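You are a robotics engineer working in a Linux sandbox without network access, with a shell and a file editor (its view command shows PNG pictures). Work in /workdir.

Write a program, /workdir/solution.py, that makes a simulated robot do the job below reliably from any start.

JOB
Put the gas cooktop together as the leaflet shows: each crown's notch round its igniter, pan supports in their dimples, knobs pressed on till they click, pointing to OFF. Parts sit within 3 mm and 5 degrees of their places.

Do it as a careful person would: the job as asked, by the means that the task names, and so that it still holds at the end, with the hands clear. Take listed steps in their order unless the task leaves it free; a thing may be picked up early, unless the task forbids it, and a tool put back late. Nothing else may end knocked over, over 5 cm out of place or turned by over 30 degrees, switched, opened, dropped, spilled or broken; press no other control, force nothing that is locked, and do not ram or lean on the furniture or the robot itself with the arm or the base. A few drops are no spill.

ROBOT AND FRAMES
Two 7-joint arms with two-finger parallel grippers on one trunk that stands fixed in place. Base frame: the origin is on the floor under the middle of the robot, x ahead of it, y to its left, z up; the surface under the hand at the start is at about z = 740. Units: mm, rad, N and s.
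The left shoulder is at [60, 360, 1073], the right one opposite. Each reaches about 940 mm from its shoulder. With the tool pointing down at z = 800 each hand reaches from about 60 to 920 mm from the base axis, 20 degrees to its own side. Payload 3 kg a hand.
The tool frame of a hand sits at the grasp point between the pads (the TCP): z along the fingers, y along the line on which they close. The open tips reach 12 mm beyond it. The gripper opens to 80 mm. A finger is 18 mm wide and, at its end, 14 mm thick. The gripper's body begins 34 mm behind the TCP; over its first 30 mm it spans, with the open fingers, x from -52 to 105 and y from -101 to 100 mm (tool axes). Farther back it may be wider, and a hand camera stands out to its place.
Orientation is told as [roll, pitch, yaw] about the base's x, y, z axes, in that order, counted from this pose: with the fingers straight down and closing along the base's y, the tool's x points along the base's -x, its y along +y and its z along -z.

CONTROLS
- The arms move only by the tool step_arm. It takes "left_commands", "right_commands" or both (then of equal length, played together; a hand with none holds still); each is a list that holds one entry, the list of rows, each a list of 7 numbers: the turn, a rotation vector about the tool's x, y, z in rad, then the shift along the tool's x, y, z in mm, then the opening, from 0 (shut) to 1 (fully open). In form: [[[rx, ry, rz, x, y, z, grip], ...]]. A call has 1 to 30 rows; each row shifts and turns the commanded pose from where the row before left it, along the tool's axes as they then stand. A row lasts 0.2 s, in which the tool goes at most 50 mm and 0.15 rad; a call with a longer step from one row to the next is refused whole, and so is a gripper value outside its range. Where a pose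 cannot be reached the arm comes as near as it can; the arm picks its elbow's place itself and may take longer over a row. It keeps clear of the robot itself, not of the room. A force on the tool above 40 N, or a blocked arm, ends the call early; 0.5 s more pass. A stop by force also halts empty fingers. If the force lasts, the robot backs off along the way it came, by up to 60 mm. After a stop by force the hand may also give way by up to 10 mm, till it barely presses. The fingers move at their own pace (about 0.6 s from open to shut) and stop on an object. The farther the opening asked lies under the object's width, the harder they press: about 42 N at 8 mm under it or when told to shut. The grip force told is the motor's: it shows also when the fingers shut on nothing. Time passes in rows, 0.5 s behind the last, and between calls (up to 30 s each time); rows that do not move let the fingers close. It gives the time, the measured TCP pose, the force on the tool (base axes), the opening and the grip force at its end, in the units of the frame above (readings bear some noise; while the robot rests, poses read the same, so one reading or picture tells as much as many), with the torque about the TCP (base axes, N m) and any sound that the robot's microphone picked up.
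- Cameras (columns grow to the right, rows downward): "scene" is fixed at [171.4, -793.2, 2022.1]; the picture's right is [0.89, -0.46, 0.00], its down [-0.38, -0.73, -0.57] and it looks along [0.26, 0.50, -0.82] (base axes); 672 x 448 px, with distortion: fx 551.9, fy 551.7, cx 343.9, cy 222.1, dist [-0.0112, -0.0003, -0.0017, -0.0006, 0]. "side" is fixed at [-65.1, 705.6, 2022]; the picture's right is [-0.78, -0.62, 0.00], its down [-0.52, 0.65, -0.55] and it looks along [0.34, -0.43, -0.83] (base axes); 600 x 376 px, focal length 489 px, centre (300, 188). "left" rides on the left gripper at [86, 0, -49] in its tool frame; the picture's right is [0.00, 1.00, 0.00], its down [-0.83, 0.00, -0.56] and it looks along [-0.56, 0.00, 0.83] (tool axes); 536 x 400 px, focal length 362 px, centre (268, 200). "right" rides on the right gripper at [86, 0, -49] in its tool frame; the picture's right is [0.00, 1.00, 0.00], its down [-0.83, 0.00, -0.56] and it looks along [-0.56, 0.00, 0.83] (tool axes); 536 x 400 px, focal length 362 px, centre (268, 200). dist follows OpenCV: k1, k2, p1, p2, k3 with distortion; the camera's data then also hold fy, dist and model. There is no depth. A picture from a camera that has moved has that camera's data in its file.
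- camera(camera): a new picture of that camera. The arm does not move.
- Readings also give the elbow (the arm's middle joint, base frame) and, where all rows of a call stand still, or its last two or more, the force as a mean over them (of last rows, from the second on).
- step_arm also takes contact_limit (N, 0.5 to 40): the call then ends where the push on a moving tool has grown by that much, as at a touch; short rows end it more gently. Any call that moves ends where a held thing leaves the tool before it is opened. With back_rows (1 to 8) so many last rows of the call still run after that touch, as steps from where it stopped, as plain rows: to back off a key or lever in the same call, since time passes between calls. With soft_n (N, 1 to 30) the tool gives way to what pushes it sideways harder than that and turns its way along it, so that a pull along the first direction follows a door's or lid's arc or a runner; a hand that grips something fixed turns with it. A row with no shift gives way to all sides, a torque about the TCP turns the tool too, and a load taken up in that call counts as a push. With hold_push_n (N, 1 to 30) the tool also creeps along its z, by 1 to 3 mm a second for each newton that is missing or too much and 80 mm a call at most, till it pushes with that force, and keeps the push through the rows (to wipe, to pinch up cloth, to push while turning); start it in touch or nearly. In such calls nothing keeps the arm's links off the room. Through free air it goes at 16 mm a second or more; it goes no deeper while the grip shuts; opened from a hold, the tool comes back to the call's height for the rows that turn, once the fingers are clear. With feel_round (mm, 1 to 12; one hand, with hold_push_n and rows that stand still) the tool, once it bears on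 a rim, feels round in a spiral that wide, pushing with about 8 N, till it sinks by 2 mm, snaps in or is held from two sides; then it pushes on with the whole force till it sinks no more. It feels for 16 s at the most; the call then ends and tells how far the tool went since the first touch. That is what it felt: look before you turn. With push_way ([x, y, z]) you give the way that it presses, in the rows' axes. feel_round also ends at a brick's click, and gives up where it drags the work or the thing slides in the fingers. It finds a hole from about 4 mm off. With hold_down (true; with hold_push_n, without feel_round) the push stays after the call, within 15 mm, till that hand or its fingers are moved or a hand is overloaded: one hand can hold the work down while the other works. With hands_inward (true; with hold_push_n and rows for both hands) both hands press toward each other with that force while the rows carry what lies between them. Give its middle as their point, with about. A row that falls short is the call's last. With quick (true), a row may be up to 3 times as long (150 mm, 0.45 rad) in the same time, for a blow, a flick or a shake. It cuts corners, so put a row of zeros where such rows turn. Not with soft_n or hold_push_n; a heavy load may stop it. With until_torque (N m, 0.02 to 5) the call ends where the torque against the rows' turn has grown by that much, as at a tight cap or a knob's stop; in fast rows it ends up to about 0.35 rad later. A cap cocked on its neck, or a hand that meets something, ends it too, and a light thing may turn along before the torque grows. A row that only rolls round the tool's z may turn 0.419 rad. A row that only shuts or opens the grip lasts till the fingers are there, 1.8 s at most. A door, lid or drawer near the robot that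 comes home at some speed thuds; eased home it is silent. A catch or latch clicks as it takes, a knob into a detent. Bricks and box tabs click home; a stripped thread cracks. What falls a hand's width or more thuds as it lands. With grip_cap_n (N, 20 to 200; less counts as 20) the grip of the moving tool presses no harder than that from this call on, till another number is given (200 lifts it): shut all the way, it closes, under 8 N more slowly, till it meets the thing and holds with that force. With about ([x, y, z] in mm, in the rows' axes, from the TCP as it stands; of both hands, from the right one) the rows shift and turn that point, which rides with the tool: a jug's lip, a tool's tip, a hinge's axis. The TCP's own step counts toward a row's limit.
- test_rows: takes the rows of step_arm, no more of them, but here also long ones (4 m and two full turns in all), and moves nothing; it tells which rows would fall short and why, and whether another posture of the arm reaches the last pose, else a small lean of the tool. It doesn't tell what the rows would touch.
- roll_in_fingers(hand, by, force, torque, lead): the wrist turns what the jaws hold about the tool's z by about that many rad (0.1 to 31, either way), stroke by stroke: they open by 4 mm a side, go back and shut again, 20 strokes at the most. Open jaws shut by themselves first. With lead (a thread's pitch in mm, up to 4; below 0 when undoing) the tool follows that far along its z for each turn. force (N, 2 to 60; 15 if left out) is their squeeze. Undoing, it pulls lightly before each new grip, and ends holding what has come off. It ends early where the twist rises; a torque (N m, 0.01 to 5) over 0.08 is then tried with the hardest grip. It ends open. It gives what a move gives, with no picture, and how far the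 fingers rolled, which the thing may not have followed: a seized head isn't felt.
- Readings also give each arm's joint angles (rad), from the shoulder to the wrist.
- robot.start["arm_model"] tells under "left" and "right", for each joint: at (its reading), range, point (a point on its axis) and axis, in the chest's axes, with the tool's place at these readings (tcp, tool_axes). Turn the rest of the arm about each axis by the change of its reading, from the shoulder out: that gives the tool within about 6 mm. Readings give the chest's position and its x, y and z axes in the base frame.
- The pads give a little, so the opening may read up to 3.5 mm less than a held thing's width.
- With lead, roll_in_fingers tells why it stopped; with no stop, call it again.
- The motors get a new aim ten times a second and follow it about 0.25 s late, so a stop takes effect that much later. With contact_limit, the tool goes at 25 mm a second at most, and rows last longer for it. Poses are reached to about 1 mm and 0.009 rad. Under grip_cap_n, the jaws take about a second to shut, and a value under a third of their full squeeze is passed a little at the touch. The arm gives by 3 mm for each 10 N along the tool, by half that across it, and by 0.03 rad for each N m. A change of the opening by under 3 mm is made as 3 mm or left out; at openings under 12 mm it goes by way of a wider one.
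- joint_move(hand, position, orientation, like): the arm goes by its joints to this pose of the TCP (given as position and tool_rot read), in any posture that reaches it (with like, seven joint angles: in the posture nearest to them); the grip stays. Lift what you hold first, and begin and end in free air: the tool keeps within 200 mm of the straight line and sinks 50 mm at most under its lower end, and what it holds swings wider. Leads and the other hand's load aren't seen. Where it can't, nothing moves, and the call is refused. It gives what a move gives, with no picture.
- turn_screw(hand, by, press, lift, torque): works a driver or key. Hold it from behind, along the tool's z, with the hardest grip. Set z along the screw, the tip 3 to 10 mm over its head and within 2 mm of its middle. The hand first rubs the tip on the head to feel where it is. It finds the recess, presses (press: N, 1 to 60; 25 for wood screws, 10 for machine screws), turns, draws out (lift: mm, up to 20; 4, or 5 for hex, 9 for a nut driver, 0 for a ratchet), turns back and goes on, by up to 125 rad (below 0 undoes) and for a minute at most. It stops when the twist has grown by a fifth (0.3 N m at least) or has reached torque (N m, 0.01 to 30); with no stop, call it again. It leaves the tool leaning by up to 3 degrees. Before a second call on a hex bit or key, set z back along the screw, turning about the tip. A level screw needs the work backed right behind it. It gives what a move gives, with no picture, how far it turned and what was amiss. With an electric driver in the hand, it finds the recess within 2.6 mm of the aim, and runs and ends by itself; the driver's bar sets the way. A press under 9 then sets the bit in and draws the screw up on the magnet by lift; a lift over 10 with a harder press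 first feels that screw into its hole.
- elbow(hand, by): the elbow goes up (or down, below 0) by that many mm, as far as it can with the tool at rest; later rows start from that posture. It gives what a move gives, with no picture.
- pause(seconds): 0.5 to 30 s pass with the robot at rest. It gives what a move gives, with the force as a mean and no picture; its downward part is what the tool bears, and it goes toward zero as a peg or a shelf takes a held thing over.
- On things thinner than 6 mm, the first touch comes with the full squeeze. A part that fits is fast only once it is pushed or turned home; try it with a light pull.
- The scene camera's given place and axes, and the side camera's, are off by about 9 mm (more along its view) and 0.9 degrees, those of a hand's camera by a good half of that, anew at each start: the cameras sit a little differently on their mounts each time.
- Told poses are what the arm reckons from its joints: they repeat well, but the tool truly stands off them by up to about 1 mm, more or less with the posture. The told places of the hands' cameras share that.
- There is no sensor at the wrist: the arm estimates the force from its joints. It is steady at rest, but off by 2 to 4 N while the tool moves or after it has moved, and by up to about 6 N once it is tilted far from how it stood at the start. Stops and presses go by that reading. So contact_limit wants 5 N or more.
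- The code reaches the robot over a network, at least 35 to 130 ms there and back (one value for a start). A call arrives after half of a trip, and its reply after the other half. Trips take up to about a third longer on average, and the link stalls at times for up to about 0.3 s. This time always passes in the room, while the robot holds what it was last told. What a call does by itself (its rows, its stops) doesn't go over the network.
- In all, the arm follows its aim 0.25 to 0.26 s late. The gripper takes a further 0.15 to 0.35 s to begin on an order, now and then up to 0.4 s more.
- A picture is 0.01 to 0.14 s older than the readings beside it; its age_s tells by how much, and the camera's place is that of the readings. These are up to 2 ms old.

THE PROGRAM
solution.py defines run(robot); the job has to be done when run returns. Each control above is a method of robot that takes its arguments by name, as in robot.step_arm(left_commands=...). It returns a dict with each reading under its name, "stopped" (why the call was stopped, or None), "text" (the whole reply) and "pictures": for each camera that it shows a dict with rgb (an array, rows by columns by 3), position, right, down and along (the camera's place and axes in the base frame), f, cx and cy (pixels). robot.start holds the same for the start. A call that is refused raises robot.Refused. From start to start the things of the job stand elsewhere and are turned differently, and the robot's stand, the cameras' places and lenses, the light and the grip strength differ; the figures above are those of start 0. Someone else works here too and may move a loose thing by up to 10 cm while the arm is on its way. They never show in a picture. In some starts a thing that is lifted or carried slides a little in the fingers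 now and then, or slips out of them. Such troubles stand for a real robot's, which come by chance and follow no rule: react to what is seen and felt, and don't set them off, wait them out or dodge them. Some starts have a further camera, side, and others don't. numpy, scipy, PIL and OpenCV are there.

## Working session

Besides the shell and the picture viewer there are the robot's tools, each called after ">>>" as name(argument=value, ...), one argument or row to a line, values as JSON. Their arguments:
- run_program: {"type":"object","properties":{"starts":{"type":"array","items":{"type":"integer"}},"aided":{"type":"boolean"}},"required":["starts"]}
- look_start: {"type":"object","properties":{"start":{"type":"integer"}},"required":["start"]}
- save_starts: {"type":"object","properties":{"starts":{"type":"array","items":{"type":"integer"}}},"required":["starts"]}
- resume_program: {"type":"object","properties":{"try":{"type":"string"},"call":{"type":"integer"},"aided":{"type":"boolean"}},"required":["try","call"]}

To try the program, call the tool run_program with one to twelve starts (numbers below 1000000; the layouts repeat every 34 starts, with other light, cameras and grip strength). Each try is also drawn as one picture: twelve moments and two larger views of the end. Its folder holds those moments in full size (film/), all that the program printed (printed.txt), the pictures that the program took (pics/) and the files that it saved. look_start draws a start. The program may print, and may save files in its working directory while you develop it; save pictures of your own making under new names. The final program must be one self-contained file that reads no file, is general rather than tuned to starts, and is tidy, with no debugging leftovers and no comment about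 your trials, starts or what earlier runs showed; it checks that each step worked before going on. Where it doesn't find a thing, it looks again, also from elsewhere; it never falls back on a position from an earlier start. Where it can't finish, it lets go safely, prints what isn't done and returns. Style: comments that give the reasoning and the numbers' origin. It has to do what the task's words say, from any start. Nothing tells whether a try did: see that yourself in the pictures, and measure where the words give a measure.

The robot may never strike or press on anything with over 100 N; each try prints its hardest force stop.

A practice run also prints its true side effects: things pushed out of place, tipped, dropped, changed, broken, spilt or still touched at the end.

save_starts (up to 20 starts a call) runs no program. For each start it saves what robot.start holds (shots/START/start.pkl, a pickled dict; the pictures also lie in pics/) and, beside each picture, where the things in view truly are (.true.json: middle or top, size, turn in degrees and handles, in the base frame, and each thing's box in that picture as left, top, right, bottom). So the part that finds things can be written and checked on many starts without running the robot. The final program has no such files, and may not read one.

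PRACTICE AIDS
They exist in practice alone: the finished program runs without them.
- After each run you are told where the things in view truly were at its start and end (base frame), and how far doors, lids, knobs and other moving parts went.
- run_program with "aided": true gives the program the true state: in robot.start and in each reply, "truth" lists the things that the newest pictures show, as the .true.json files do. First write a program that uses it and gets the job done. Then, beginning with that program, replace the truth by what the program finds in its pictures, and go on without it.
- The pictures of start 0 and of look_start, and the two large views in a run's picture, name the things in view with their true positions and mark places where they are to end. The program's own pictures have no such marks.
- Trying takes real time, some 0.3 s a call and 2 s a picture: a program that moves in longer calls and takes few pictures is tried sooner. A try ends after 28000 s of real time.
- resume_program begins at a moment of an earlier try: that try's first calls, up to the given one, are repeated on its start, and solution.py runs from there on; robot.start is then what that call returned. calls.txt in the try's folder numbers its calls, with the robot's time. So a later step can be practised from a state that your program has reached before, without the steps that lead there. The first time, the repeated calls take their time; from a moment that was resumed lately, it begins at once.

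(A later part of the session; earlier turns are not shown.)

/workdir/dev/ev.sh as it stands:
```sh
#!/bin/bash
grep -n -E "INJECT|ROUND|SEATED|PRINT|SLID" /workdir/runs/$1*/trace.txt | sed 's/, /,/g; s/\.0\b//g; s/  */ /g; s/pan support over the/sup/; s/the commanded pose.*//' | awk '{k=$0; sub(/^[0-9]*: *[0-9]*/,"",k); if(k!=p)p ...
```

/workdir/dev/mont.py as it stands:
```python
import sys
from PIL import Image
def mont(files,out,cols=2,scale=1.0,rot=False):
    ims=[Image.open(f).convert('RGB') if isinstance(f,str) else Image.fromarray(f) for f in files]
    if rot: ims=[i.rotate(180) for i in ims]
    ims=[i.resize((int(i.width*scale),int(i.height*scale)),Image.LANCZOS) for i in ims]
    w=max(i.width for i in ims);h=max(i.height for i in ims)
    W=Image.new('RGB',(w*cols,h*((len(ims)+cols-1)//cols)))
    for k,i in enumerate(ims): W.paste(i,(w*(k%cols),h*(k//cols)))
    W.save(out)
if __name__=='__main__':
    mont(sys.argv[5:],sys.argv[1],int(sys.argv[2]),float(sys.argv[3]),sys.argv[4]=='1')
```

```bash
cd /workdir && cat src/55_scene.py
```

```text
# ---------------------------------------------------------------------------- what is where

@dataclass(eq=False)
class Seat:
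    """A place on the cooktop, and the part that has been seen to sit in it."""
    name: str
    kind: Kind
    place: tuple
    below: "Seat" = None        # has to be filled first
    part: Part = None

    def pose(self, cooktop):
        yaw = np.pi if self.kind.family == "crown" else 0.0
        return cooktop * Pose.level(*self.place, self.kind.seat_height, yaw)


def seats_in_order():
    """The steps of the leaflet."""
    crowns = [Seat(f"{size} crown", CROWNS[size], at) for size, at in BURNERS.items()]
    caps = [Seat(f"{size} cap", CAPS[size], seat.place, seat) for size, seat in zip(BURNERS, crowns)]
    supports = [Seat(f"pan support over the {size} burner", SUPPORT, seat.place, seat)
                for size, seat in zip(BURNERS, caps)]
    seals = [Seat(f"{which} seal", SEAL, at) for which, at in zip(("far", "near"), SPINDLES)]
    knobs = [Seat(f"{which} knob", KNOB, seat.place, seat) for which, seat in zip(("far", "near"), seals)]
    return crowns + caps + supports + seals + knobs


def bodies_of(parts):
    return [part.pose(piece.points) for part in parts for piece in part.kind.shape if not piece.face]


def clash(one, other):
    """Whether two sightings can't both be true.

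    A small part may lie inside a support's frame, and a fallen one may lean on another.
    """
    distance = np.linalg.norm(one.middle[:2] - other.middle[:2])
    if one.kind is not other.kind and (SUPPORT in (one.kind, other.kind) or not (one.upright and other.upright)):
        return False
    return distance < (60 if one.kind is SUPPORT else 0.8 * (one.kind.radius + other.kind.radius))


@dataclass
class Scene:
    cooktop: Pose
    leaflet: Pose = None
    seats: list = field(default_factory=seats_in_order)
    loose: list = field(default_factory=list)

    def known(self, kind):
        return [part for part in self.loose if part.kind is kind]

    def empty_seats(self, kind):
        return [seat for seat in self.seats if seat.kind is kind and not seat.part]

    def lacks(self, kind):
        return len(self.known(kind)) < len(self.empty_seats(kind))

    @property
    def seated(self):
        return [seat.part for seat in self.seats if seat.part]

    def fittings(self):
        """What stands up from the plate: cups, igniters, dimples and spindles."""
        bodies = [lathe([(3, 0), (3, SPINDLE_HEIGHT)], at) for at in SPINDLES]
        for size, (x, y) in BURNERS.items():
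            radius = CROWNS[size].radius
            bodies += [lathe([(radius / 2 + 5, z) for z in (0, CUP_HEIGHT)], (x, y)),
                       lathe([(3, 0), (3, 23)], (x - radius + 4, y))]
            bodies += [points + (x, y, 0) for points in quarters(lathe([(10.5, 0), (9, 4)], (FOOT_SPAN, FOOT_SPAN)))]
        return [self.cooktop(points) for points in bodies]

    def leaflet_bodies(self):
        if self.leaflet is None:
            # Till it is found, all of the table behind the cooktop counts as taken by it.
            return [self.cooktop(box((180, TABLE[0][1]), (-250, 400), (-50, LEAFLET_TOP[2] - 50)))]
        steps = [box((k * LEAFLET_TOP[0] - 3, LEAFLET_TOP[0] + 3), (-212, 212), (0, (k + 0.025) * LEAFLET_TOP[2] + 3))
                 for k in np.arange(0, 1, 0.025)]
        return [self.leaflet(body) for body in (*steps, box(*LEAFLET_BASE), box(*LEAFLET_PROP))]

    def bodies(self, leaflet=True):
        room = [box((-900, 900), (-1200, 1200), (TABLE_Z - PLATE_Z,)), box(*SLAB[:2], (0,)), box(*CARTON),
                box((WALLS[0], 900), (-1200, 1200), (900,)), box((-900, 900), (WALLS[1], 1200), (900,))]
        return ([self.cooktop(body) for body in room] + self.fittings() + bodies_of(self.loose + self.seated)
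                + (self.leaflet_bodies() if leaflet else []))

    def relief_round(self, kind, point):
        """All but a part at this point and what it stands on, which the fingers have to come near."""
        floor = self.floor(point)
        return Relief([body for body in self.bodies() if body[:, 2].max() > floor + 1 and (
            np.ptp(body[:, :2], axis=0).max() > 80
            or np.linalg.norm((body.mean(axis=0) - point)[:2]) > min(kind.radius, 40))])

    def on_table(self, point, inset=0.0):
        local = self.cooktop.inverse()(point)
        return all(low + inset < value < high - inset for value, (low, high) in zip(local, TABLE))

    def on_slab(self, point, beyond=0.0):
        local = self.cooktop.inverse()(point)
        return all(low - beyond < value < high + beyond for value, (low, high) in zip(local, SLAB[:2]))

    def floor(self, point):
        return PLATE_Z if self.on_slab(point) else TABLE_Z

    def lifted_clear(self, arm, at):
        """The stance, raised if need be so that the empty hand is well clear of everything."""
        return raised(at, max(Relief(self.bodies()).shortfall(arm_points(arm, at, FULL_OPENING), MARGINS[-1]), 0))

    def screens(self):
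        """What hides the table from the cameras."""
        return [self.cooktop(box(*SLAB))] + ([self.leaflet(LEAFLET[0].points)] if self.leaflet else [])

    def sightings(self, view, kind, point, reach):
        """Parts of a kind that the view shows upright on the table, round this point."""
        found = find_upright(view, kind, np.r_[point[:2], TABLE_Z], reach, self.screens())
        return self.with_marks(view, [part for part in found if self.on_table(part.middle) and not self.on_slab(part.middle)])

    def strays(self, views, kind, point, reach, lift=0.0):
        """Parts of a kind that lie any way up round this point, that high over the table or the plate."""
        def free(spot):
            return self.on_table(spot) and not any(
                np.linalg.norm((spot - part.middle)[:2]) < min(0.6 * part.kind.radius, 20)
                for part in self.loose + self.seated
                if part.kind is kind or not lift and (part.kind is SUPPORT) == (kind is SUPPORT))

        found = find_fallen(views, kind, np.r_[point[:2], TABLE_Z + lift], reach, self.screens(),
                            lambda spot: free(spot) and not self.on_slab(spot))
        found += find_fallen(views, kind, np.r_[point[:2], PLATE_Z + lift], reach, self.screens()[1:],
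                             lambda spot: free(spot) and self.on_slab(spot))
        return self.with_marks(views[-1], [part for part in found if free(part.middle)])

    @staticmethod
    def with_marks(view, parts):
        for part in parts:
            if part.kind.mark is not None and part.upright:
                part.pose, _ = find_mark(view, part.kind, part.pose)
        return parts

    def take_in(self, found):
        """Add the best sightings to the loose parts, up to the number that the seats call for."""
        for part in sorted(found, key=lambda part: -part.match):
            if self.lacks(part.kind) and not any(clash(part, other) for other in self.loose):
                self.loose.append(part)


# ---------------------------------------------------------------------------- choosing grips

# Leans end where the camera or the plug would touch the table.
LEANS = np.radians([0, 8, -8, 16, -16, 23, -24, -32, -40, -45])
BAR_GRIP = 39.0     # from a support's middle: as near to it as the pads fit on a bar
DETOUR = 12.0       # the cost of setting a part down and taking it anew


@dataclass
class Grip:
    cost: float
    arm: Arm
    at: np.ndarray
    direct: bool                # the part can go to its seat in this grip


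def gaping(kind):
    """The opening with which the fingers go round a part."""
    return min(kind.grip_width + 16, FULL_OPENING)


def grip_stances(arm, part, lean, roll, step):
    kind, axis = part.kind, part.pose.R[:, 2]
    if kind is SUPPORT:
        spots = [(part.pose(kind.middle + BAR_GRIP * heading(turned)), part.pose.yaw + turned + about)
                 for turned in np.arange(4) * np.pi / 2 for about in (0, np.pi)]
    else:
        # The jaws have to close across the part's axis.
        first = part.pose.yaw if part.upright else np.arctan2(axis[1], axis[0])
        spots = [(part.middle, yaw) for yaw in first + np.radians(np.arange(0, 360, step))
                 if abs(axis @ heading(yaw + np.pi / 2)) < 0.18]
    # A slanting hand keeps the middle of its pads over the spot, and its lowest corner at the
    # height that it has upright.  That corner may come down further beside a tall part.
    depth = kind.rim_height + 12.5 - kind.grip_height if axis[2] > 0.8 else 9.0
    tips = box((-9, 9), (-gaping(kind) / 2 - 15, gaping(kind) / 2 + 15), (12.5,))
    slanted, floor = tool_pose(stance((0, 0, 0), 0, lean, roll)), part.foot[2]
    for spot, yaw in spots:
        tip_height = np.clip(spot[2] - depth, floor + 1.5, floor + 2.5 if roll else np.inf)
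        point = np.r_[(spot - turn(yaw * UP) @ slanted((0, 0, 3.5)))[:2], tip_height - slanted(tips)[:, 2].min()]
        yield arm.unwound(stance(point, yaw, lean, roll))


def squared(kind, hold):
    """A hold after the pads have drawn a round part into their middle and squared it to themselves."""
    if kind is SUPPORT:
        return hold
    axis = hold.R[:, 2]
    axes = turn(np.cross(axis, axis * (1, 0, 1))) @ hold.R
    return Pose(hold(kind.middle) * (1, 0, 1) - axes @ kind.middle, axes)


def righting_lean(hold):
    """The lean of the hand at which a part that is held like this stands upright."""
    return np.arctan2(-hold.R[0, 2], -hold.R[2, 2])


def flop(hold):
    """By how much the part is still tilted when the hand leans as far as it can to right it."""
    return righting_lean(hold) - np.clip(righting_lean(hold), LEANS.min(), LEANS.max())


def upside_down(hold):
    return abs(righting_lean(hold)) > np.radians(145)


def stance_holding(arm, hold, pose):
    """The stance that brings a part, held like this, to this pose."""
    return arm.unwound(stance_of(pose * hold.inverse(), 0.0))


def like_poses(kind, pose):
    """The poses in which a part of this kind sits just as well."""
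    count = {"crown": 1, "knob": 1, "support": 4}.get(kind.family, 18)
    return [pose * Pose.level(0, 0, 0, k * 2 * np.pi / count) for k in range(count)]


def best_setting(arm, kind, hold, poses, relief):
    """The cost, the pose and the stance of the easiest way to set a held part down."""
    stances = [stance_holding(arm, hold, pose) for pose in poses]
    stances = [raised(at, max(0.5 - headroom(at), 0)) for at in stances]
    costs = [stance_cost(arm, at, gaping(kind), relief) for at in stances]
    best = int(np.argmin(costs))
    return costs[best], poses[best], stances[best]


def in_sight(at, part, relief):
    """Whether nothing stands between the hand's camera and a round part."""
    sight = np.linspace(tool_pose(at)(CAMERA_IN_TOOL.p), part.middle, 40)
    return part.kind is SUPPORT or relief.clearance(sight) > 0


def grips(arms, part, seat, scene, slanting=True):
    """The ways to take a part, the best first.  A slanting grip serves only to fetch or right it."""
    kind = part.kind
    poses = like_poses(kind, seat.pose(scene.cooktop))
    relief, seat_relief = (scene.relief_round(kind, point) for point in (part.middle, poses[0].p))
    # With roll, the higher pad has to reach down to the part's side still.
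    rolls = np.radians({"knob": (8, 16), "crown": (5, 9), "seal": (5,)}.get(kind.family, ()))
    rounds = [([(0.0, 0.0)], 10), (product(LEANS, [0.0]), 5), (product(LEANS, [*rolls, *-rolls]), 5)]
    found, setting_cost = [], {}
    for slants, step in rounds[:3 if slanting else 1]:
        for (lean, roll), arm in product(slants, arms):
            for at in grip_stances(arm, part, lean, roll, step):
                hold = tool_pose(at).inverse() * part.pose
                # Let go at a tilt of under 50 degrees, a knob or seal drops onto its base.
                askew = np.pi - abs(righting_lean(hold)) if upside_down(hold) else abs(flop(hold))
                cost = 25 * askew + stance_cost(arm, at, gaping(kind), relief) if askew < 0.87 else np.inf
                if np.isinf(cost) or not in_sight(raised(at, 130), part, relief):
                    continue
                cost += 0 if in_sight(at, part, relief) else 3
                # An arm that is already there shouldn't change its mind for a trifle.
                cost += min(apart(raised(at, arm.at[2] - at[2]), arm.at) / 25, 2)
                setting = np.inf
                if part.upright and not lean and not roll:
                    if arm not in setting_cost or len(poses) < 5:
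                        setting_cost[arm] = best_setting(arm, kind, hold, poses, seat_relief)[0]
                    setting = setting_cost[arm]
                if kind.mark is not None and part.upright:
                    # On the far side the notch or pointer is out of the picture.
                    cost += 2 * (hold.R[0, 0] < 0)
                    if kind.family == "crown" and abs(hold.R[1, 0]) > 0.85:
                        # A pad near the notch grips less surely, and would meet the igniter.
                        cost, setting = cost + 4, np.inf
                found.append(Grip(cost + min(setting, DETOUR), arm, at, setting < DETOUR))
        if any(grip.cost < DETOUR + 11 for grip in found):
            break
    return sorted(found, key=lambda grip: grip.cost)


def staging_stance(arm, arms, seat, scene, shun=None):
    """Where to set the held part down on the table; best so that the next grip can seat it.

    shun: a point round which a hand will need room.
    """
    kind = arm.load.kind
    hold = arm.hold.moved((0, 0, 0, 0, -flop(arm.hold), 0), Pose(arm.hold(kind.middle), np.eye(3)))
    relief = Relief([body for body in scene.bodies() if body[:, 2].max() > TABLE_Z + 1])
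    footprint = lathe([(radius, 0) for radius in np.linspace(0, kind.radius + 10, 12)])
    grid = Grid(*TABLE, 35.0)
    spots = scene.cooktop(np.dstack([grid.x, grid.y, np.full_like(grid.x, TABLE_Z - PLATE_Z)])).reshape(-1, 3)
    spots = [spot for spot in spots if scene.on_table(spot, kind.radius + 30)
             and relief.clearance(footprint + spot) == MARGINS[-1]
             and (shun is None or np.linalg.norm(spot - shun) > kind.radius + 140)]
    target = seat.pose(scene.cooktop).p
    spots.sort(key=lambda spot: np.linalg.norm(spot - target) + 0.5 * np.linalg.norm(spot - arm.at[:3]))
    found = []
    for spot in spots:
        poses = [Pose.level(*spot, yaw) for yaw in np.radians(np.arange(0, 360, 30))]
        cost, pose, at = best_setting(arm, kind, hold, poses, relief)
        if np.isfinite(cost):
            onward = grips(arms, Part(kind, pose), seat, scene, slanting=False)
            found.append((cost + (onward[0].cost if onward and onward[0].direct else 100), at))
            if len(found) == 60 or sum(cost < 100 for cost, _ in found) == 10:
                break
    return min(found, key=lambda entry: entry[0], default=(None, None))[1]


def leaflet_grip(arms, scene, shift):
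    """The arm and the stance that can pinch an end of the leaflet's board and slide it that far."""
    if not scene.leaflet:
        return None
    base = scene.leaflet(skin(*LEAFLET_BASE[:2], (2, 2), 10))
    in_the_way = Relief(bodies_of(scene.loose) + [scene.cooktop(box(*CARTON))])
    if any(not in_the_way.clearance(base + share * shift) for share in np.linspace(0.2, 1, 9)):
        return None
    relief = Relief(scene.bodies(leaflet=False))
    # Two thirds up the board, the push goes through the middle of the base.
    for arm, share in product(arms, (0.65, 0.57, 0.5)):
        # With the hand on its side the elbow swings out, by up to 400 mm.
        if arm.side == "left" and scene.cooktop.p[1] + WALLS[1] < arm.shoulder[1] + 400:
            continue
        at = stance(scene.leaflet(share * LEAFLET_TOP + (0, 196 * arm.outward, 0)), scene.leaflet.yaw,
                    np.arctan2(LEAFLET_TOP[2], LEAFLET_TOP[0]), -arm.outward * np.pi / 2)
        ways = [way for end in (at, at + stance(shift, 0)) for way in (end, backed_off(end, 60))]
        if all(arm.strain(way) < 0.9 and relief.clearance(arm_points(arm, way, FULL_OPENING)) >= 10 for way in ways):
            return arm, at
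    return None
```

```bash
cd /workdir && cat src/60_job.py
```

```text
# ---------------------------------------------------------------------------- the job

TRAVEL_Z = 870.0        # of an empty hand, whose tips then clear a seated pan support
SURVEY_Z = 1270.0       # of the camera, which then takes in 780 by 580 mm of the table
# How far over its seat a part is lined up: 5 mm or more above the cup, spindle or dimple.
HOVER = {"crown": 20.0, "cap": 14.0, "support": 15.0, "seal": 31.0, "knob": 30.0}
MEETING = np.array([430.0, 0.0, 1040.0])    # where the hands meet: high, and short of the leaflet


class Job:
    def __init__(self, robot):
        self.arms = [Arm(robot, "right"), Arm(robot, "left")]
        self.scene = None
        self.leaflet_home = None
        self.searches = 0
        self.fallen = set()     # the kinds of which a part may lie any way up
        self.refusal = robot.Refused

    # ------------------------------------------------------------------------ getting about

    def parking(self, arm):
        """High at the arm's own side; the left one has to stay short of the wall."""
        if arm.side == "right":
            return stance((340, -600, 1060), 0)
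        return stance((340, 420 if self.scene is None else np.clip(self.scene.cooktop.p[1] + 560, 420, 680), 1060), 0)

    def travel(self, arm, goal):
        for other in self.arms:
            if other is not arm and apart(other.at, self.parking(other)) > 20:
                self.find_way(other, self.parking(other))
        self.find_way(arm, goal)

    def find_way(self, arm, goal):
        arm.raise_elbow()
        if self.scene is None:
            return arm.go(goal)     # both ends are higher than anything on the table
        if arm.load:
            # Carried just over the plate, a part that slips out doesn't fall far.
            lowest = PLATE_Z + 12 + arm.load.kind.grip_height
        else:
            lowest = TRAVEL_Z if apart(arm.at, goal) > 40 else min(arm.at[2], goal[2])
        for path in islice(routes(arm, goal, Relief(self.scene.bodies()), lowest), 10):
            if arm.can_follow(path):
                return arm.go(*path, pace=30.0 if arm.load else 45.0)
        arm.refused.append(goal)
        raise NoWay(f"the {arm.side} arm finds no free way")

    # ------------------------------------------------------------------------ looking round

    def look_from(self, arm, x, y, tilt):
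        y = np.clip(y, arm.shoulder[1] - 260, arm.shoulder[1] + 260)
        self.travel(arm, camera_stance(np.array([x, y, SURVEY_Z]), 0.0, np.radians(tilt)))
        return arm.look()

    def overview(self, arm, shift=(0, 0)):
        """Four views of the arm's half of the table."""
        one, other = self.scene.cooktop.p[1] + np.array((-90, -430) if arm.side == "right" else (250, 560))
        for x, y, tilt in ((400, one, 5), (400, other, 5), (590, other, 20), (590, one, 20)):
            yield self.look_from(arm, x + shift[0], y + shift[1], tilt)

    def calibrate(self, arm, views):
        aim = self.scene.cooktop((0, -50, 0) if arm.side == "right" else (0, 170, 0))
        views = list(views)
        for height, twist in ((190, -60), (110, -80), (60, 0), (110, 80)):
            yaw = arm.middle_yaw(aim) - arm.outward * np.radians(twist)
            ahead = (height - CAMERA_IN_TOOL.p[2]) * np.tan(CAMERA_TILT) - CAMERA_IN_TOOL.p[0]
            self.travel(arm, arm.drawn_in(stance(aim + height * UP - ahead * heading(yaw), yaw)))
            views.append(arm.look())
        arm.mount, fit = calibrate(views, arm.mount, self.scene.cooktop)
        if fit.match < 0.4:
            raise Setback(f"the {arm.side} camera's pictures of the plate don't agree")
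        self.scene.cooktop = Pose.level(*fit.pose.p[:2], PLATE_Z, fit.pose.yaw)

    def survey(self):
        for (x, tilt), arm in product(((400, 5), (560, 15), (300, 10)), self.arms):
            fit = find_cooktop(self.look_from(arm, x, 300 if arm.side == "left" else -100, tilt))
            if fit:
                self.scene = Scene(Pose.level(*fit.pose.p[:2], PLATE_Z, fit.pose.yaw))
                break
        else:
            raise Setback("the cooktop wasn't found")
        views = []
        for arm in sorted(self.arms, key=lambda other: other is not arm):
            views += self.overview(arm)
            self.calibrate(arm, views[-4:])
        fit = find_leaflet(views[2:4] + views[6:], self.scene.cooktop)
        self.leaflet_home = self.scene.leaflet = fit.pose if fit else self.look_for_leaflet()
        self.scene.take_in([part for view, kind in product(views, [*ROUND_KINDS, SUPPORT])
                            for part in self.scene.sightings(view, kind, view.aim(TABLE_Z), 420)])

    def look_for_leaflet(self):
        for x, tilt in ((540, 20), (460, 30)):
            views = [self.look_from(arm, x, self.scene.cooktop.p[1] + 70 + 170 * arm.outward, tilt) for arm in self.arms]
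            fit = find_leaflet(views, self.scene.cooktop)
            if fit:
                return fit.pose
        return None

    def views_round(self, point):
        """Views down on a point from several sides, first by the nearer hand."""
        arms = sorted(self.arms, key=lambda arm: np.linalg.norm(point - arm.shoulder) + 0.2 * np.linalg.norm(point - arm.at[:3]))
        for arm, side in product(arms, (-60, 60, 0)):
            # From this height the camera takes in 18 cm all round.
            yaw = arm.bearing(point)
            camera = np.r_[point[:2], TABLE_Z + 360] + side * heading(yaw + np.pi / 2)
            try:
                self.travel(arm, self.scene.lifted_clear(arm, arm.drawn_in(camera_stance(camera, yaw, np.radians(8)))))
            except NoWay:
                continue
            arm.set_jaws(FULL_OPENING)
            yield arm.look()

    def look_round(self, kind, point):
        """Look for a part that has fallen or been moved near this point."""
        views = list(islice(self.views_round(point), 2))
        if kind not in self.fallen:
            return self.scene.take_in([part for view in views for part in self.scene.sightings(view, kind, point, 220)])
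        # It may have come to rest on a cup or on other parts.  Chance matches stay under 0.55,
        # and nothing is mistaken for a support; a poorer match is tried when searching is in vain.
        least = 0.4 if kind is SUPPORT else max(0.62 - 0.06 * self.searches, 0.45)
        for lift in (0.0, 14.0, 30.0):
            if views and self.scene.lacks(kind):
                self.scene.take_in([part for part in self.scene.strays(views, kind, point, 220, lift) if part.match > least])

    def look_anew(self, part):
        self.scene.loose.remove(part)
        self.look_round(part.kind, part.middle)

    def search(self, kind):
        """Look over the table again, each time from somewhat other places."""
        self.fallen.add(kind)
        shift = 50 * heading(2.4 * self.searches)
        for arm in sorted(self.arms, key=lambda arm: -apart(arm.at, self.parking(arm))):
            hunches = [part for view in self.overview(arm, shift)
                       for part in self.scene.strays([view], kind, view.aim(TABLE_Z), 420)]
            for part in sorted(hunches, key=lambda part: -part.match)[:3]:
                self.look_round(kind, part.middle)
                if not self.scene.lacks(kind):
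                    return
        self.searches += 1

    # ------------------------------------------------------------------------ taking a part

    @staticmethod
    def refit(view, part, reach):
        """Fit a loose part anew, within reach (mm) of where it was."""
        level = abs(part.pose.R[2, 2]) > 0.998
        spread = (0, 0, 0, 0.05 * (part.kind is SUPPORT)) if level else (1, 0.03, 0.03, 0.08)
        fit = fit_shape([view], part.kind.shape, part.pose, (reach, reach, *spread), reach, Pose(part.middle, np.eye(3)))
        return Part(part.kind, fit.pose, fit.match * (fit.count >= 20))

    def watch(self, arm, part):
        """Look at the part below the hand; tells whether it lies still, as it was thought to."""
        kind, view = part.kind, arm.look()
        seen = self.refit(view, part, 6)
        if kind in self.fallen and kind is not SUPPORT:
            # Only from this near do a seal's two faces differ; the right one fits better by 0.12 or more.
            other = self.refit(view, Part(kind, kind.resting(turn((np.pi, 0, 0)) @ part.pose.R, part.foot)), 6)
            seen = other if other.match > seen.match + 0.05 else seen
        if seen.match < 0.5:
            self.look_anew(part)
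            raise Setback(f"the {kind.name} has been moved")
        if kind.mark is not None and seen.upright:
            pose, clarity = find_mark(view, kind, seen.pose)
            pose = pose if clarity > 1.5 else seen.pose
            seen.pose = fit_shape([view], kind.marked_shape, pose, (1, 1, 0, 0, 0, 0.05), 1).pose
        moved = np.linalg.norm(seen.middle - part.middle)
        part.pose = seen.pose
        return moved < 3

    def choose(self, seat):
        """The part for this seat that is easiest to take."""
        parts = self.scene.known(seat.kind)
        if not parts:
            raise Setback(f"no {seat.kind.name} was found")
        # What has fallen onto the cooktop has to go before anything else is set down there.
        parts = [part for part in parts if self.scene.on_slab(part.middle, part.kind.radius / 2)] or parts
        options = [(grip.cost, part) for part in parts for grip in grips(self.arms, part, seat, self.scene)[:1]]
        if options:
            return min(options, key=lambda option: option[0])[1]
        for part in parts:
            if self.make_room(part, seat):
                return part
        self.fallen.add(seat.kind)
        self.look_anew(parts[0])
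        raise Setback(f"no hand can get at the {seat.kind.name}")

    def make_room(self, part, seat):
        """Set a neighbour aside or slide the leaflet along the slab, if a hand then gets at the part."""
        scene = self.scene
        for other in scene.loose:
            if other is not part and np.linalg.norm(other.middle - part.middle) < other.kind.radius + 130:
                other_seat = scene.empty_seats(other.kind)[0]
                rest = replace(scene, loose=[one for one in scene.loose if one is not other])
                if grips(self.arms, part, seat, rest) and grips(self.arms, other, other_seat, scene):
                    self.set_aside(self.take(other, other_seat).arm, other_seat, shun=part.middle)
                    return True
        for by in (100, -100, 60, -60, 150, -150):
            shift = by * scene.cooktop.R[:, 1]
            if leaflet_grip(self.arms, scene, shift) and grips(
                    self.arms, part, seat, replace(scene, leaflet=scene.leaflet.shifted(shift))):
                self.slide_leaflet(shift)
                return True
        return False

    def slide_leaflet(self, shift):
        found = leaflet_grip(self.arms, self.scene, shift)
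        if not found:
            raise Setback("no hand can slide the leaflet")
        arm, at = found
        self.travel(arm, backed_off(at, 60))
        arm.set_jaws(50)
        start = arm.at
        if not arm.move(at, pace=5.0, contact_limit=8):
            arm.set_jaws(0)
            arm.move(arm.at + stance(shift, 0), pace=5.0, contact_limit=20)
            arm.set_jaws(50)
            self.scene.leaflet = self.scene.leaflet.shifted((arm.at[:3] - at[:3]) * (1, 1, 0))
            start = backed_off(arm.at, 60)
        arm.go(start, pace=10.0)
        self.scene.leaflet = self.look_for_leaflet() or self.scene.leaflet

    def take(self, part, seat):
        """Close a hand on a part for this seat."""
        still = False
        for _ in range(6):
            found = grips(self.arms, part, seat, self.scene)
            if not found:
                break
            grip, relief = found[0], self.scene.relief_round(part.kind, part.middle)
            arm = grip.arm
            above = next(at for at in (raised(grip.at, by) for by in (70, 100, 130)) if in_sight(at, part, relief))
            if not still or apart(arm.at, above) > 25:
                self.travel(arm, above)
                arm.set_jaws(gaping(part.kind))
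                still = self.watch(arm, part)
            elif self.close_on(arm, part, grip.at, in_sight(grip.at, part, relief)):
                return grip
            else:
                still = False
        self.fallen.add(part.kind)
        self.look_anew(part)
        raise Setback(f"the {part.kind.name} couldn't be gripped")

    def close_on(self, arm, part, at, visible):
        """Go down round the part and grip it, unless it has been moved meanwhile."""
        above = raised(at, arm.at[2] - at[2])
        arm.go(above)
        arm.move(at, pace=5.0, contact_limit=8)
        seen = self.refit(arm.look(), part, 3) if visible else part
        # In the hand's shadow less of the outline shows.
        if arm.at[2] < at[2] + 2.5 and seen.match > 0.3 and np.linalg.norm(seen.middle - part.middle) < 3:
            at = at + stance((seen.middle - part.middle) * (1, 1, 0), 0)
            part.pose = seen.pose
            if apart(arm.at, at) > 1:
                arm.move(at, pace=5.0, contact_limit=8)
            if self.clasp(arm, part):
                self.scene.loose.remove(part)
                return True
        arm.go(raised(arm.at, above[2] - arm.at[2]))
        return False

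    def clasp(self, arm, part):
        """Shut the jaws; if they don't find the part's width, they open again."""
        arm.set_jaws(0)
        if not -3.5 < arm.opening - part.kind.grip_width < 5:
            arm.set_jaws(gaping(part.kind))
            return False
        arm.load, arm.hold = part, squared(part.kind, arm.tool.inverse() * part.pose)
        return True

    def hand_over(self, giver):
        """Turn a part over: the other hand takes it from the opposite side, with its jaws crosswise."""
        taker, = (arm for arm in self.arms if arm is not giver)
        part, kind = giver.load, giver.load.kind
        # Turned this way about their own axes, the hands keep the left elbow away from the wall.
        facing = {arm: stance(MEETING, 0, *np.radians((-60, -90) if arm.side == "left" else (30, 90))) for arm in self.arms}
        back = {arm: stance((0, 60 * arm.outward, 0), 0) for arm in self.arms}
        upright = {arm: stance(MEETING + (0, 280 * arm.outward, 0), 0) for arm in self.arms}
        self.travel(giver, upright[giver])
        giver.go(facing[giver], pace=30.0)
        part.pose = giver.tool * giver.hold
        at = stance(part.middle + (kind.grip_height - kind.rim_height) * giver.tool.R[:, 2], *facing[taker][3:])
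        taker.go(upright[taker], at + back[taker])
        taker.set_jaws(gaping(kind))
        taker.move(at, pace=5.0, contact_limit=8)
        if apart(taker.at, at) < 3 and self.clasp(taker, part):
            giver.set_jaws(gaping(kind))
            giver.load = None
        for arm in sorted(self.arms, key=lambda arm: arm.load is not None):
            arm.go(arm.at + back[arm], upright[arm], pace=30.0)
        if giver.load:
            raise Setback(f"the {kind.name} couldn't be handed over")
        return taker

    # ------------------------------------------------------------------------ setting it down

    def check_hold(self, arm, view):
        """Measure anew how the part sits in the fingers, where it may have slid by some mm."""
        kind = arm.load.kind
        if arm.opening < kind.grip_width - 3.5:
            raise Setback(f"the {kind.name} has slipped")
        # The pointer is seen too much aslant here to tell a knob's turn better than before the grip.
        turning = 0.03 if kind.family in ("crown", "support") else 0
        frame = Pose(view.tool((0, 0, 3.5)), view.tool.R)
        fits = []
        for slide in ((0, 0, 0), (0, 0, 4), (4, 0, 0), (-4, 0, 0), (0, 0, 8)):
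            fits.append(fit_shape([view], kind.marked_shape, view.tool * arm.hold.shifted(slide),
                                  (1.5, 0.5, 0.7, 0, 0.01, turning), 3, frame))
            if fits[-1].match > 0.55:
                break
        fit = max(fits, key=lambda fit: fit.match + 0.15 * (fit is fits[0]))
        if fit.match < 0.25:
            raise Setback(f"the {kind.name} has shifted in the fingers")
        # A cap's glossy rim may hardly show against its crown; such a fit only tells that it is there.
        if fit.match > 0.45:
            arm.hold = view.tool.inverse() * fit.pose

    def let_go(self, arm):
        part = arm.load
        part.pose = arm.tool * arm.hold
        arm.set_jaws(gaping(part.kind))
        arm.load = None
        self.scene.loose.append(part)
        arm.move(raised(arm.at, 55), pace=15.0)
        return part

    def put_down(self, arm):
        """Lower the held part till it bears on something, and let go of it."""
        kind = arm.load.kind
        height = Part(kind, arm.tool * arm.hold).foot[2] - TABLE_Z
        arm.move(raised(arm.at, -min(height + 4, headroom(arm.at))), pace=4.0, contact_limit=6)
        part = self.let_go(arm)
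        part.pose = Pose.level(*part.middle[:2], self.scene.floor(part.middle), part.pose.yaw)

    def set_aside(self, arm, seat, shun=None):
        """Put the part on a free spot of the table, from which it can be taken to its seat."""
        if upside_down(arm.hold):
            arm = self.hand_over(arm)
        at = staging_stance(arm, self.arms, seat, self.scene, shun)
        if at is None:
            raise Setback("there is no room on the table")
        self.travel(arm, raised(at, 30))
        self.put_down(arm)

    def plate_in(self, view, parts):
        """The cooktop as this view has it, which takes out what the arm's posture adds."""
        frame = Pose(view.tool.p * (1, 1, 0) + PLATE_Z * UP, np.eye(3))
        fit = fit_shape([view], COOKTOP, self.scene.cooktop, (1.5, 1.5, 0.5, 0, 0, 0.003), 2.5, frame,
                        bodies_of(self.scene.seated + parts))
        return fit.pose if fit.match > 0.4 and fit.count > 30 else self.scene.cooktop

    def line_up(self, arm, seat):
        """Bring the part over its seat; gives the stance that puts it home."""
        kind, home = seat.kind, seat.pose(self.scene.cooktop)
        cost, pose, at = best_setting(arm, kind, arm.hold, like_poses(kind, home),
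                                      self.scene.relief_round(kind, home.p))
        if np.isinf(cost):
            raise Setback(f"the {kind.name} can't be seated in this grip")
        on_plate = self.scene.cooktop.inverse() * pose
        self.travel(arm, raised(at, HOVER[kind.family] + 6))
        for _ in range(4):
            view = arm.look()
            self.check_hold(arm, view)
            plate = self.plate_in(view, [Part(kind, view.tool * arm.hold)])
            at = stance_holding(arm, arm.hold, plate * on_plate)
            off = apart(raised(at, arm.at[2] - at[2]), arm.at)
            arm.go(raised(at, HOVER[kind.family]))
            if off < 1.5:
                break
        return at

    def put_home(self, arm, seat):
        kind = seat.kind
        at = self.line_up(arm, seat)
        arm.heard = ""
        arm.move(raised(at, -3), pace=2.5, contact_limit=6)
        if arm.at[2] > at[2] + 3:
            arm.stay(10, hold_push_n=6, feel_round=4)
        if arm.at[2] > at[2] + 4:
            raise Setback(f"the {kind.name} doesn't go in")
        if kind is SEAL:
            arm.move(raised(arm.at, -8), pace=1.0, contact_limit=14)
        if kind is KNOB:
            # A push fit takes up to about 25 N, and the force that is told may be 4 N off.
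            for push in (30, 37, 37):
                if not arm.heard:
                    arm.move(raised(arm.at, -16), pace=1.0, contact_limit=push)
            if not arm.heard:
                raise Setback("the knob doesn't click")
        self.inspect(arm, seat, self.let_go(arm))

    def seen_home(self, view, seat, part):
        """The part's pose, if the view shows it in its seat."""
        kind = seat.kind
        plate = self.plate_in(view, [part])
        home = min(like_poses(kind, seat.pose(plate)), key=lambda pose: abs(wrap(pose.yaw - part.pose.yaw)))
        turning = 0.05 if kind.mark is not None or kind is SUPPORT else 0
        above = [other.part for other in self.scene.seats if other.below is seat and other.part]
        fit = fit_shape([view], kind.marked_shape, home, (1, 1, 2, 0.02, 0.02, turning), 3, screens=bodies_of(above))
        error = home.inverse() * fit.pose
        # The task allows 3 mm and 5 degrees; what is left over covers the measurement.
        if fit.match > 0.55 and np.linalg.norm(error.p) < 2.5 and max(error.tilt, abs(error.yaw)) < np.radians(3):
            return fit.pose
        return None

    def inspect(self, arm, seat, part):
        """Check that the part sits in its place; if it doesn't, it stays among the loose ones."""
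        pose = self.seen_home(arm.look(), seat, part)
        if not pose:
            arm.move(arm.drawn_in(raised(arm.at, 40)))
            pose = self.seen_home(arm.look(), seat, part)
        if not pose:
            self.fallen.add(seat.kind)
            self.look_anew(part)
            raise Setback(f"the {seat.kind.name} doesn't sit right")
        self.scene.loose.remove(part)
        part.pose, seat.part = pose, part

    # ------------------------------------------------------------------------ the whole job

    def review(self):
        """Look at the caps and supports again, in case a later step has knocked one; tells whether all is well."""
        knocked = [seat for seat in self.scene.seats if seat.part and seat.kind.family in ("cap", "support")
                   and not any(self.seen_home(view, seat, seat.part) 
                               for view in islice(self.views_round(seat.part.middle), 3))]
        for seat in self.scene.seats:
            if seat.part and (seat in knocked or seat.below in knocked):
                self.fallen.add(seat.kind)
                self.scene.loose.append(seat.part)
                seat.part = None
        return not knocked

    def empty_hands(self):
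        """After a setback: set aside what is still held, and look for what has slipped out."""
        for arm in self.arms:
            if arm.load:
                kind = arm.load.kind
                self.fallen.add(kind)
                arm.stay(3)     # time for empty jaws to shut
                if arm.opening > 2.5:
                    self.set_aside(arm, self.scene.empty_seats(kind)[0])
                else:
                    arm.load = None
                    self.look_round(kind, arm.at[:3])

    def persist(self, what, step, *arguments, tries=3):
        """Try a step till it tells that it is done."""
        for _ in range(tries):
            try:
                self.empty_hands()
                if step(*arguments) is not False:
                    return True
            except (Setback, self.refusal) as setback:
                print(f"{what}: {setback}")
        return False

    def fill(self, seat):
        if self.scene.lacks(seat.kind):
            self.search(seat.kind)
        grip = self.take(self.choose(seat), seat)
        if grip.direct:
            self.put_home(grip.arm, seat)
        else:
            self.set_aside(grip.arm, seat)
        return grip.direct

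    def leaflet_shift(self):
        """The way back to where the leaflet stood."""
        middle = (LEAFLET_BASE[0][1] / 2, 0, 0)
        return self.leaflet_home(middle) - self.scene.leaflet(middle) if self.leaflet_home else np.zeros(3)

    def restore_leaflet(self):
        if np.linalg.norm(self.leaflet_shift()) > 20:
            self.slide_leaflet(self.leaflet_shift())
        return bool(np.linalg.norm(self.leaflet_shift()) <= 20)

    def withdraw(self):
        for arm in self.arms:
            self.find_way(arm, self.parking(arm))

    def run(self):
        for arm in self.arms:
            arm.move(raised(arm.at, 1060 - arm.at[2]))
        if not self.persist("looking round", self.survey):
            return print("Not done: nothing could be put in place.")
        for _ in range(2):
            for seat in self.scene.seats:
                if not seat.part and (seat.below is None or seat.below.part):
                    self.persist(seat.name, self.fill, seat, tries=12)
            if self.persist("last look", self.review, tries=1):
                break
        undone = [seat.name for seat in self.scene.seats if not seat.part]
        if not self.persist("leaflet", self.restore_leaflet):
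            undone.append("the leaflet isn't back in its place")
        for arm in self.arms:
            if arm.load:
                self.put_down(arm)
        self.persist("withdrawing", self.withdraw)
        print("Not done: " + ", ".join(undone) if undone else "The cooktop is put together.")


def run(robot):
    Job(robot).run()
```

```bash
cd /workdir && cat dev/trace.py dev/lib.py && bash dev/ev.sh 025_start101 | tail -40; echo ------; bash dev/ev.sh 025_start91 | tail -30
```

```text
# ---- development tracing (not part of the final program)
import pickle as _pk, time as _t, sys as _sys, traceback as _tb
_LOG=open('trace.txt','w'); _N=[0]; _T=[0.0]; _TRUTH=[None]
def _log(*a): print('%5.0f'%_T[0],*a,file=_LOG,flush=True)
def _r(x,n=1): return np.round(np.asarray(x,float),n).tolist()
def _pp(P): return '%s rpy%s'%(_r(P.p),_r(Rotation.from_matrix(P.R).as_euler('xyz',degrees=True)))
def _who():
    f=_sys._getframe(2)
    while f and not (isinstance(f.f_locals.get('self'),Job) and f.f_code.co_name not in('find_way','travel','w','<genexpr>','<listcomp>')): f=f.f_back
    return f.f_code.co_name if f else '?'
class _Robot:
    def __init__(s,r): s.r=r; s.start=r.start; s.Refused=r.Refused; s.calls=0
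    def step_arm(s,**k):
        r=s.r.step_arm(**k); s.calls+=1; _T[0]=r['time']; side='left' if 'left_commands' in k else 'right'
        o={a:b for a,b in k.items() if 'commands' not in a}
        _log(' #%d'%s.calls,_who(),side[0],len(k[side+'_commands'][0]),o or '',r[side+'_position'],_r(np.degrees(r[side+'_tool_rot'])),'f',r[side+'_force'],'w',r[side+'_gripper_width'],'e',_r(r[side+'_elbow'],0),r.get('heard',''),(r['stopped'] or '')[:130],*[l[:160] for l in r['text'].split('\n') if 'out of reach' in l])
        return r
    def elbow(s,**k):
        r=s.r.elbow(**k); s.calls+=1; _T[0]=r['time']; side=k['hand']
        _log(' #%d'%s.calls,'ELBOW',side[0],0,r[side+'_position'],_r(np.degrees(r[side+'_tool_rot'])),'f',r[side+'_force'],'w',r[side+'_gripper_width'],'e',_r(r[side+'_elbow'],0),'by %d'%k['by'],_r(r[side+'_joint angles']),(r['stopped'] or '')[:130])
        return r
    def test_rows(s,**k):
        r=s.r.test_rows(**k); s.calls+=1
        if 'fall short' in r['text']: _log('  test_rows',r['text'][:300])
        return r
    def camera(s,**k):
        r=s.r.camera(**k); s.calls+=1; s.pic=r['pictures'][k['camera']]; _TRUTH[0]=r.get('truth'); return r
    def __getattr__(s,n): return getattr(s.r,n)
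_look=Arm.look
def look(self):
    v=_look(self); _N[0]+=1; w=_who(); v.n=_N[0]
    _pk.dump(dict(pic=self.robot.pic,p=self.tool.p,w=self.opening,mount=self.mount,side=self.side,truth=_TRUTH[0],who=w,load=self.load and self.load.kind.name,hold=self.load and (self.hold.p,self.hold.R),
        ck=_JOB[0].scene and (_JOB[0].scene.cooktop.p,_JOB[0].scene.cooktop.yaw),seated=[(p.kind.name,p.pose.p,p.pose.R) for p in _JOB[0].scene.seated] if _JOB[0].scene else [],loose=[(p.kind.name,p.pose.p,p.pose.R) for p in _JOB[0].scene.loose] if _JOB[0].scene else []),open('v%03d.pkl'%_N[0],'wb'))
    _log(' LOOK v%03d'%_N[0],w); return v
Arm.look=look
_fit=fit_shape
def fit_shape(views,shape,pose,*a,**k):
    f=_fit(views,shape,pose,*a,**k); w=_sys._getframe(1).f_code.co_name
    if w=='<genexpr>': w='refit'
    if not w.startswith('find'): _log('    fit',w,'m%.2f n%d'%(f.match,f.count),'d',_pp(Pose(f.pose.p-pose.p,f.pose.R@pose.R.T)),'->',_r(f.pose.p),_r(np.degrees(f.pose.yaw)))
    return f
def _wrap(name,after):
    fn=getattr(Job,name)
    def w(self,*a,**k):
        r=fn(self,*a,**k); after(self,r,*a); return r
    setattr(Job,name,w)
def _true(kind,p):
    c=[t for t in _TRUTH[0] or [] if kind.family in t['name'] and np.hypot(*(np.array(t['centre'][:2])-p[:2]))<30]
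    return [(t['centre'],t['yaw'],t['tilt'],t['foot_top_z']) for t in c]
_wrap('calibrate',lambda s,r,arm,v:_log('CAL',arm.side,_r(arm.mount[:3]),_r(arm.mount[3:],4),_pp(s.scene.cooktop)))
_wrap('survey',lambda s,r:_log('SURVEY leaflet',s.scene.leaflet and _pp(s.scene.leaflet),*['\n      %s %s %.0f m%.2f'%(p.kind.name,_r(p.pose.p[:2],0),np.degrees(p.pose.yaw),p.match) for p in s.scene.loose]))
_wrap('take',lambda s,r,part,seat:_log('TOOK',seat.name,r.arm.side,'c%.1f'%r.cost,_r(r.at[:3]),_r(np.degrees(r.at[3:])),'direct' if r.direct else 'STAGE'))
_wrap('slide_leaflet',lambda s,r,shift:_log('SLID',_r(shift),_pp(s.scene.leaflet),[(t['centre'],t['yaw'],t['tilt']) for t in _TRUTH[0] or [] if t['name']=='leaflet']))
_wrap('check_hold',lambda s,r,arm,v:_log('    hold',_r(arm.hold.p),'part',_pp(v.tool*arm.hold),_true(arm.load.kind,v.tool.p)))
_wrap('inspect',lambda s,r,arm,seat,part:_log('SEATED',seat.name,_true(seat.kind,part.pose.p)))
_wrap('look_round',lambda s,r,k,p:_log('ROUND',k.name,_r(p,0),[(_r(q.middle),_r(np.degrees(q.pose.tilt),0),_r(q.match,2)) for q in s.scene.loose if q.kind is k],[(t['centre'],t['tilt']) for t in _TRUTH[0] or [] if k.family in t['name']]))
_JOB=[None]; _print=print
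def run(robot):
    global print
    def print(*a,**k):
        _print(*a,**k)
        if 'file' not in k: _log('PRINT',*a)
    t=_t.time(); R=_Robot(robot); _JOB[0]=Job(R)
    try: _JOB[0].run()
    except Exception: print(_tb.format_exc()[-700:])
    _print('time %.0f real %.0f cpu %.0f calls %d pics %d'%(_T[0],_t.time()-t,_t.process_time(),R.calls,_N[0]))
import glob,pickle,os,sys,time
sys.path.insert(0,'/workdir/dev')
from mont import mont
_src=''.join(open(f).read() for f in sorted(glob.glob('/workdir/src/*.py')))
open(f'/tmp/_all{os.getpid()}.py','w').write(_src); import shutil; shutil.copy(f'/tmp/_all{os.getpid()}.py',f'/workdir/dev/_t{os.getpid()}'); os.replace(f'/workdir/dev/_t{os.getpid()}','/workdir/dev/_all.py'); os.remove(f'/tmp/_all{os.getpid()}.py')
from _all import *
View.rgb=property(lambda v:(v.levels/2)**2/110-6)
TR=pickle.load(open('/workdir/dev/truth.pkl','rb'))
def load(run,pat='v*'): return [pickle.load(open(f,'rb')) for f in sorted(glob.glob(f'/workdir/runs/{run}/{pat}.pkl'))]
def mkview(v,mount=np.zeros(6)): return View(v['pic'],v['p'],v.get('w',80.),mount)
def survey_raw(s): return load(os.path.basename(sorted(glob.glob(f'/workdir/runs/0[01]*_start{s+34}'))[0]),'s[0-3]*')
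def overlay(view,shape,pose,z=3,crop=True,gamma=.7,im=None,pad=25):
    pl,px,n,e=outline(view,shape,pose,None)
    if im is None: im=cv2.resize((255*(view.rgb/255)**gamma).astype(np.uint8),None,fx=z,fy=z,interpolation=cv2.INTER_CUBIC)
    for p in px: cv2.circle(im,tuple(int(round(((c+.5)*z-.5)*4)) for c in p),3,(0,255,0),-1,shift=2)
    if crop and len(px):
        a=np.maximum((px.min(0)-pad)*z,0).astype(int); b=((px.max(0)+pad)*z).astype(int); im=im[a[1]:b[1],a[0]:b[0]]
    return np.ascontiguousarray(im[::-1,::-1]) if crop is not None else im
CK=pickle.load(open('/workdir/dev/ck.pkl','rb'))
KIND={'large burner crown':CROWNS['large'],'small burner crown':CROWNS['small'],'large burner cap':CAPS['large'],'small burner cap':CAPS['small'],'spindle seal':SEAL,'cooktop knob':KNOB,'pan support':SUPPORT}
def survey(s):
    mL,mR,cL,cR=CK[s]
    if s in(2,20): mR=np.zeros(6)
    return [mkview(v,(mL,mR)[k%2]) for k,v in enumerate(survey_raw(s))],Pose.level(*cL.p[:2],790,cL.yaw)
def truth_pose(t):
    return Pose.level(*t['centre'][:2],t['foot_top_z'][0],np.radians(t['yaw']+(90 if 'knob' in t['name'] else -90 if 'crown' in t['name'] else 0)))
def RV(run,n):
    d=pickle.load(open(glob.glob(f'/workdir/runs/{run}*')[0]+'/v%03d.pkl'%n,'rb')); v=View(d['pic'],d['p'],d['w'],d['mount']); v.d=d; return v
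BYNAME={k.name:k for k in ROUND_KINDS+[SUPPORT]}
def show(items,cols=4,scale=.75,gamma=.7,out='/workdir/v/m.png'):
    ims=[]
    for it in items:
        v=RV(*it[:2]); im=(255*(v.rgb/255)**gamma).astype(np.uint8)[::-1,::-1].copy(); cv2.putText(im,'%s v%d %s'%(it[0][-7:],it[1],v.d['who']),(5,392),0,.6,(255,255,0),2); ims.append(im)
    mont(ims,out,cols,scale)
import re
def scene_of(run,v):
    d=v.d; sc=Scene(Pose.level(*d['ck'][0],d['ck'][1]))
    t=open(glob.glob(f'/workdir/runs/{run}*')[0]+'/trace.txt').read(); m=re.search(r'SURVEY leaflet (\[.*?\]) rpy(\[.*?\])',t)
    if m: sc.leaflet=Pose.level(*eval(m[1]),np.radians(eval(m[2])[2]))
    sc.loose=[Part(BYNAME[n],Pose(p,R)) for n,p,R in d['loose']]
    for n,p,R in d['seated']:
        seat=min((s for s in sc.seats if s.kind.name==n),key=lambda s:np.linalg.norm(s.pose(sc.cooktop).p-p)); seat.part=Part(BYNAME[n],Pose(p,R))
    return sc
def rounds(pat):
    out=[]
    for f in sorted(glob.glob(f'/workdir/runs/{pat}*/trace.txt')):
        looks=[]
        for l in open(f):
            m=re.search(r'LOOK v(\d+)',l)
            if m: looks.append(int(m[1]))
            m=re.search(r'ROUND ([a-z ]+) (\[.*?\])',l)
            if m: out.append((f.split('/')[-2],m[1],np.array(eval(m[2])),looks[-2:]))
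    return out
def truths(v,kind): return [t for t in v.d['truth'] or [] if KIND.get(t['name']) is kind]
82: 99 SEATED large crown [([406,160,804],-90,0,[793,815])]
107: 128 SEATED small crown [([406,-36,804],-90,0,[793,815])]
132: 155 SEATED large cap [([405,160,816],28,0,[810,822])]
157: 184 SEATED small cap [([405,-35,816],-109,0,[810,822])]
181: 211 SEATED sup large burner [([406,160,812],180,0,[790,834])]
205: 238 SEATED sup small burner [([405,-35,812],0,0,[790,834])]
235: 272 SEATED far seal [([460,-178,794],125,0,[790,799])]
266: 303 SEATED near seal [([350,-178,794],87,0,[790,799])]
296: 336 SEATED far knob [([460,-178,805],-90,0,[792,818])]
334: 376 ROUND knob [859,-258,754] [([859,-258.1,754],0,0.99)] [([859,-258,753],0),([460,-178,805],0)]
335: 376 PRINT near knob: the knob couldn't be gripped
375: 418 ROUND knob [859,-258,754] [([859.1,-257.9,754],0,0.94)] [([859,-258,753],0),([460,-178,805],0)]
376: 418 PRINT near knob: the knob couldn't be gripped
416: 463 ROUND knob [859,-258,754] [([858.9,-257.9,754],0,0.97)] [([859,-258,753],0),([460,-178,805],0)]
417: 463 PRINT near knob: the knob couldn't be gripped
457: 505 ROUND knob [859,-258,754] [([859.1,-257.8,754],0,0.94)] [([859,-258,753],0),([460,-178,805],0)]
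458: 505 PRINT near knob: the knob couldn't be gripped
498: 548 ROUND knob [859,-258,754] [([859.1,-257.8,754],0,0.97)] [([859,-258,753],0),([460,-178,805],0)]
499: 548 PRINT near knob: the knob couldn't be gripped
539: 588 ROUND knob [859,-258,754] [([858.9,-258.1,754],0,0.96)] [([859,-258,753],0),([460,-178,805],0)]
540: 588 PRINT near knob: the knob couldn't be gripped
580: 628 ROUND knob [859,-258,754] [([859,-257.8,754],0,0.97)] [([859,-258,753],0),([460,-178,805],0)]
581: 628 PRINT near knob: the knob couldn't be gripped
621: 672 ROUND knob [859,-258,754] [([858.9,-257.9,754],0,0.95)] [([859,-258,753],0),([460,-178,805],0)]
622: 672 PRINT near knob: the knob couldn't be gripped
662: 716 ROUND knob [859,-258,754] [([859.1,-257.8,754],0,0.96)] [([859,-258,753],0),([460,-178,805],0)]
663: 716 PRINT near knob: the knob couldn't be gripped
703: 760 ROUND knob [859,-258,754] [([859.1,-257.9,754],0,0.97)] [([859,-258,753],0),([460,-178,805],0)]
704: 760 PRINT near knob: the knob couldn't be gripped
744: 806 ROUND knob [859,-258,754] [([859,-257.9,754],0,0.95)] [([859,-258,753],0),([460,-178,805],0)]
745: 806 PRINT near knob: the knob couldn't be gripped
768: 831 PRINT near knob: the right arm was stopped: it fell short
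793: 857 PRINT Not done: near knob
------
76: 97 SEATED large crown [([455,110,804],-90,0,[793,815])]
101: 126 SEATED small crown [([456,-85,804],-90,0,[793,815])]
127: 156 SEATED large cap [([456,110,816],-176,0,[810,822])]
152: 183 SEATED small cap [([455,-85,816],-47,0,[810,822])]
176: 209 SEATED sup large burner [([456,110,812],90,0,[790,834])]
200: 236 SEATED sup small burner [([455,-85,812],180,0,[790,834])]
226: 269 SEATED far seal [([510,-227,794],136,0,[790,799])]
247: 298 ROUND spindle seal [664,-288,744] [([599,-330.4,744.5],0,1)] [([599,-331,744],0),([510,-227,794],0)]
248: 298 PRINT near seal: the spindle seal has been moved
272: 324 SEATED near seal [([400,-228,794],69,0,[790,799])]
302: 353 SEATED far knob [([510,-228,805],-90,0,[792,818])]
339: 383 ROUND knob [833,-322,754] [([833.4,-321.6,754],0,0.94)] [([833,-322,753],0),([510,-228,805],0)]
340: 383 PRINT near knob: the knob couldn't be gripped
383: 425 SEATED near knob [([400,-228,805],-89,0,[792,818])]
451: 496 SEATED large cap [([456,110,816],-176,0,[810,822])]
475: 517 SEATED sup large burner [([455,109,812],90,0,[790,834])]
520: 562 PRINT Not done: large cap,sup large burner
```

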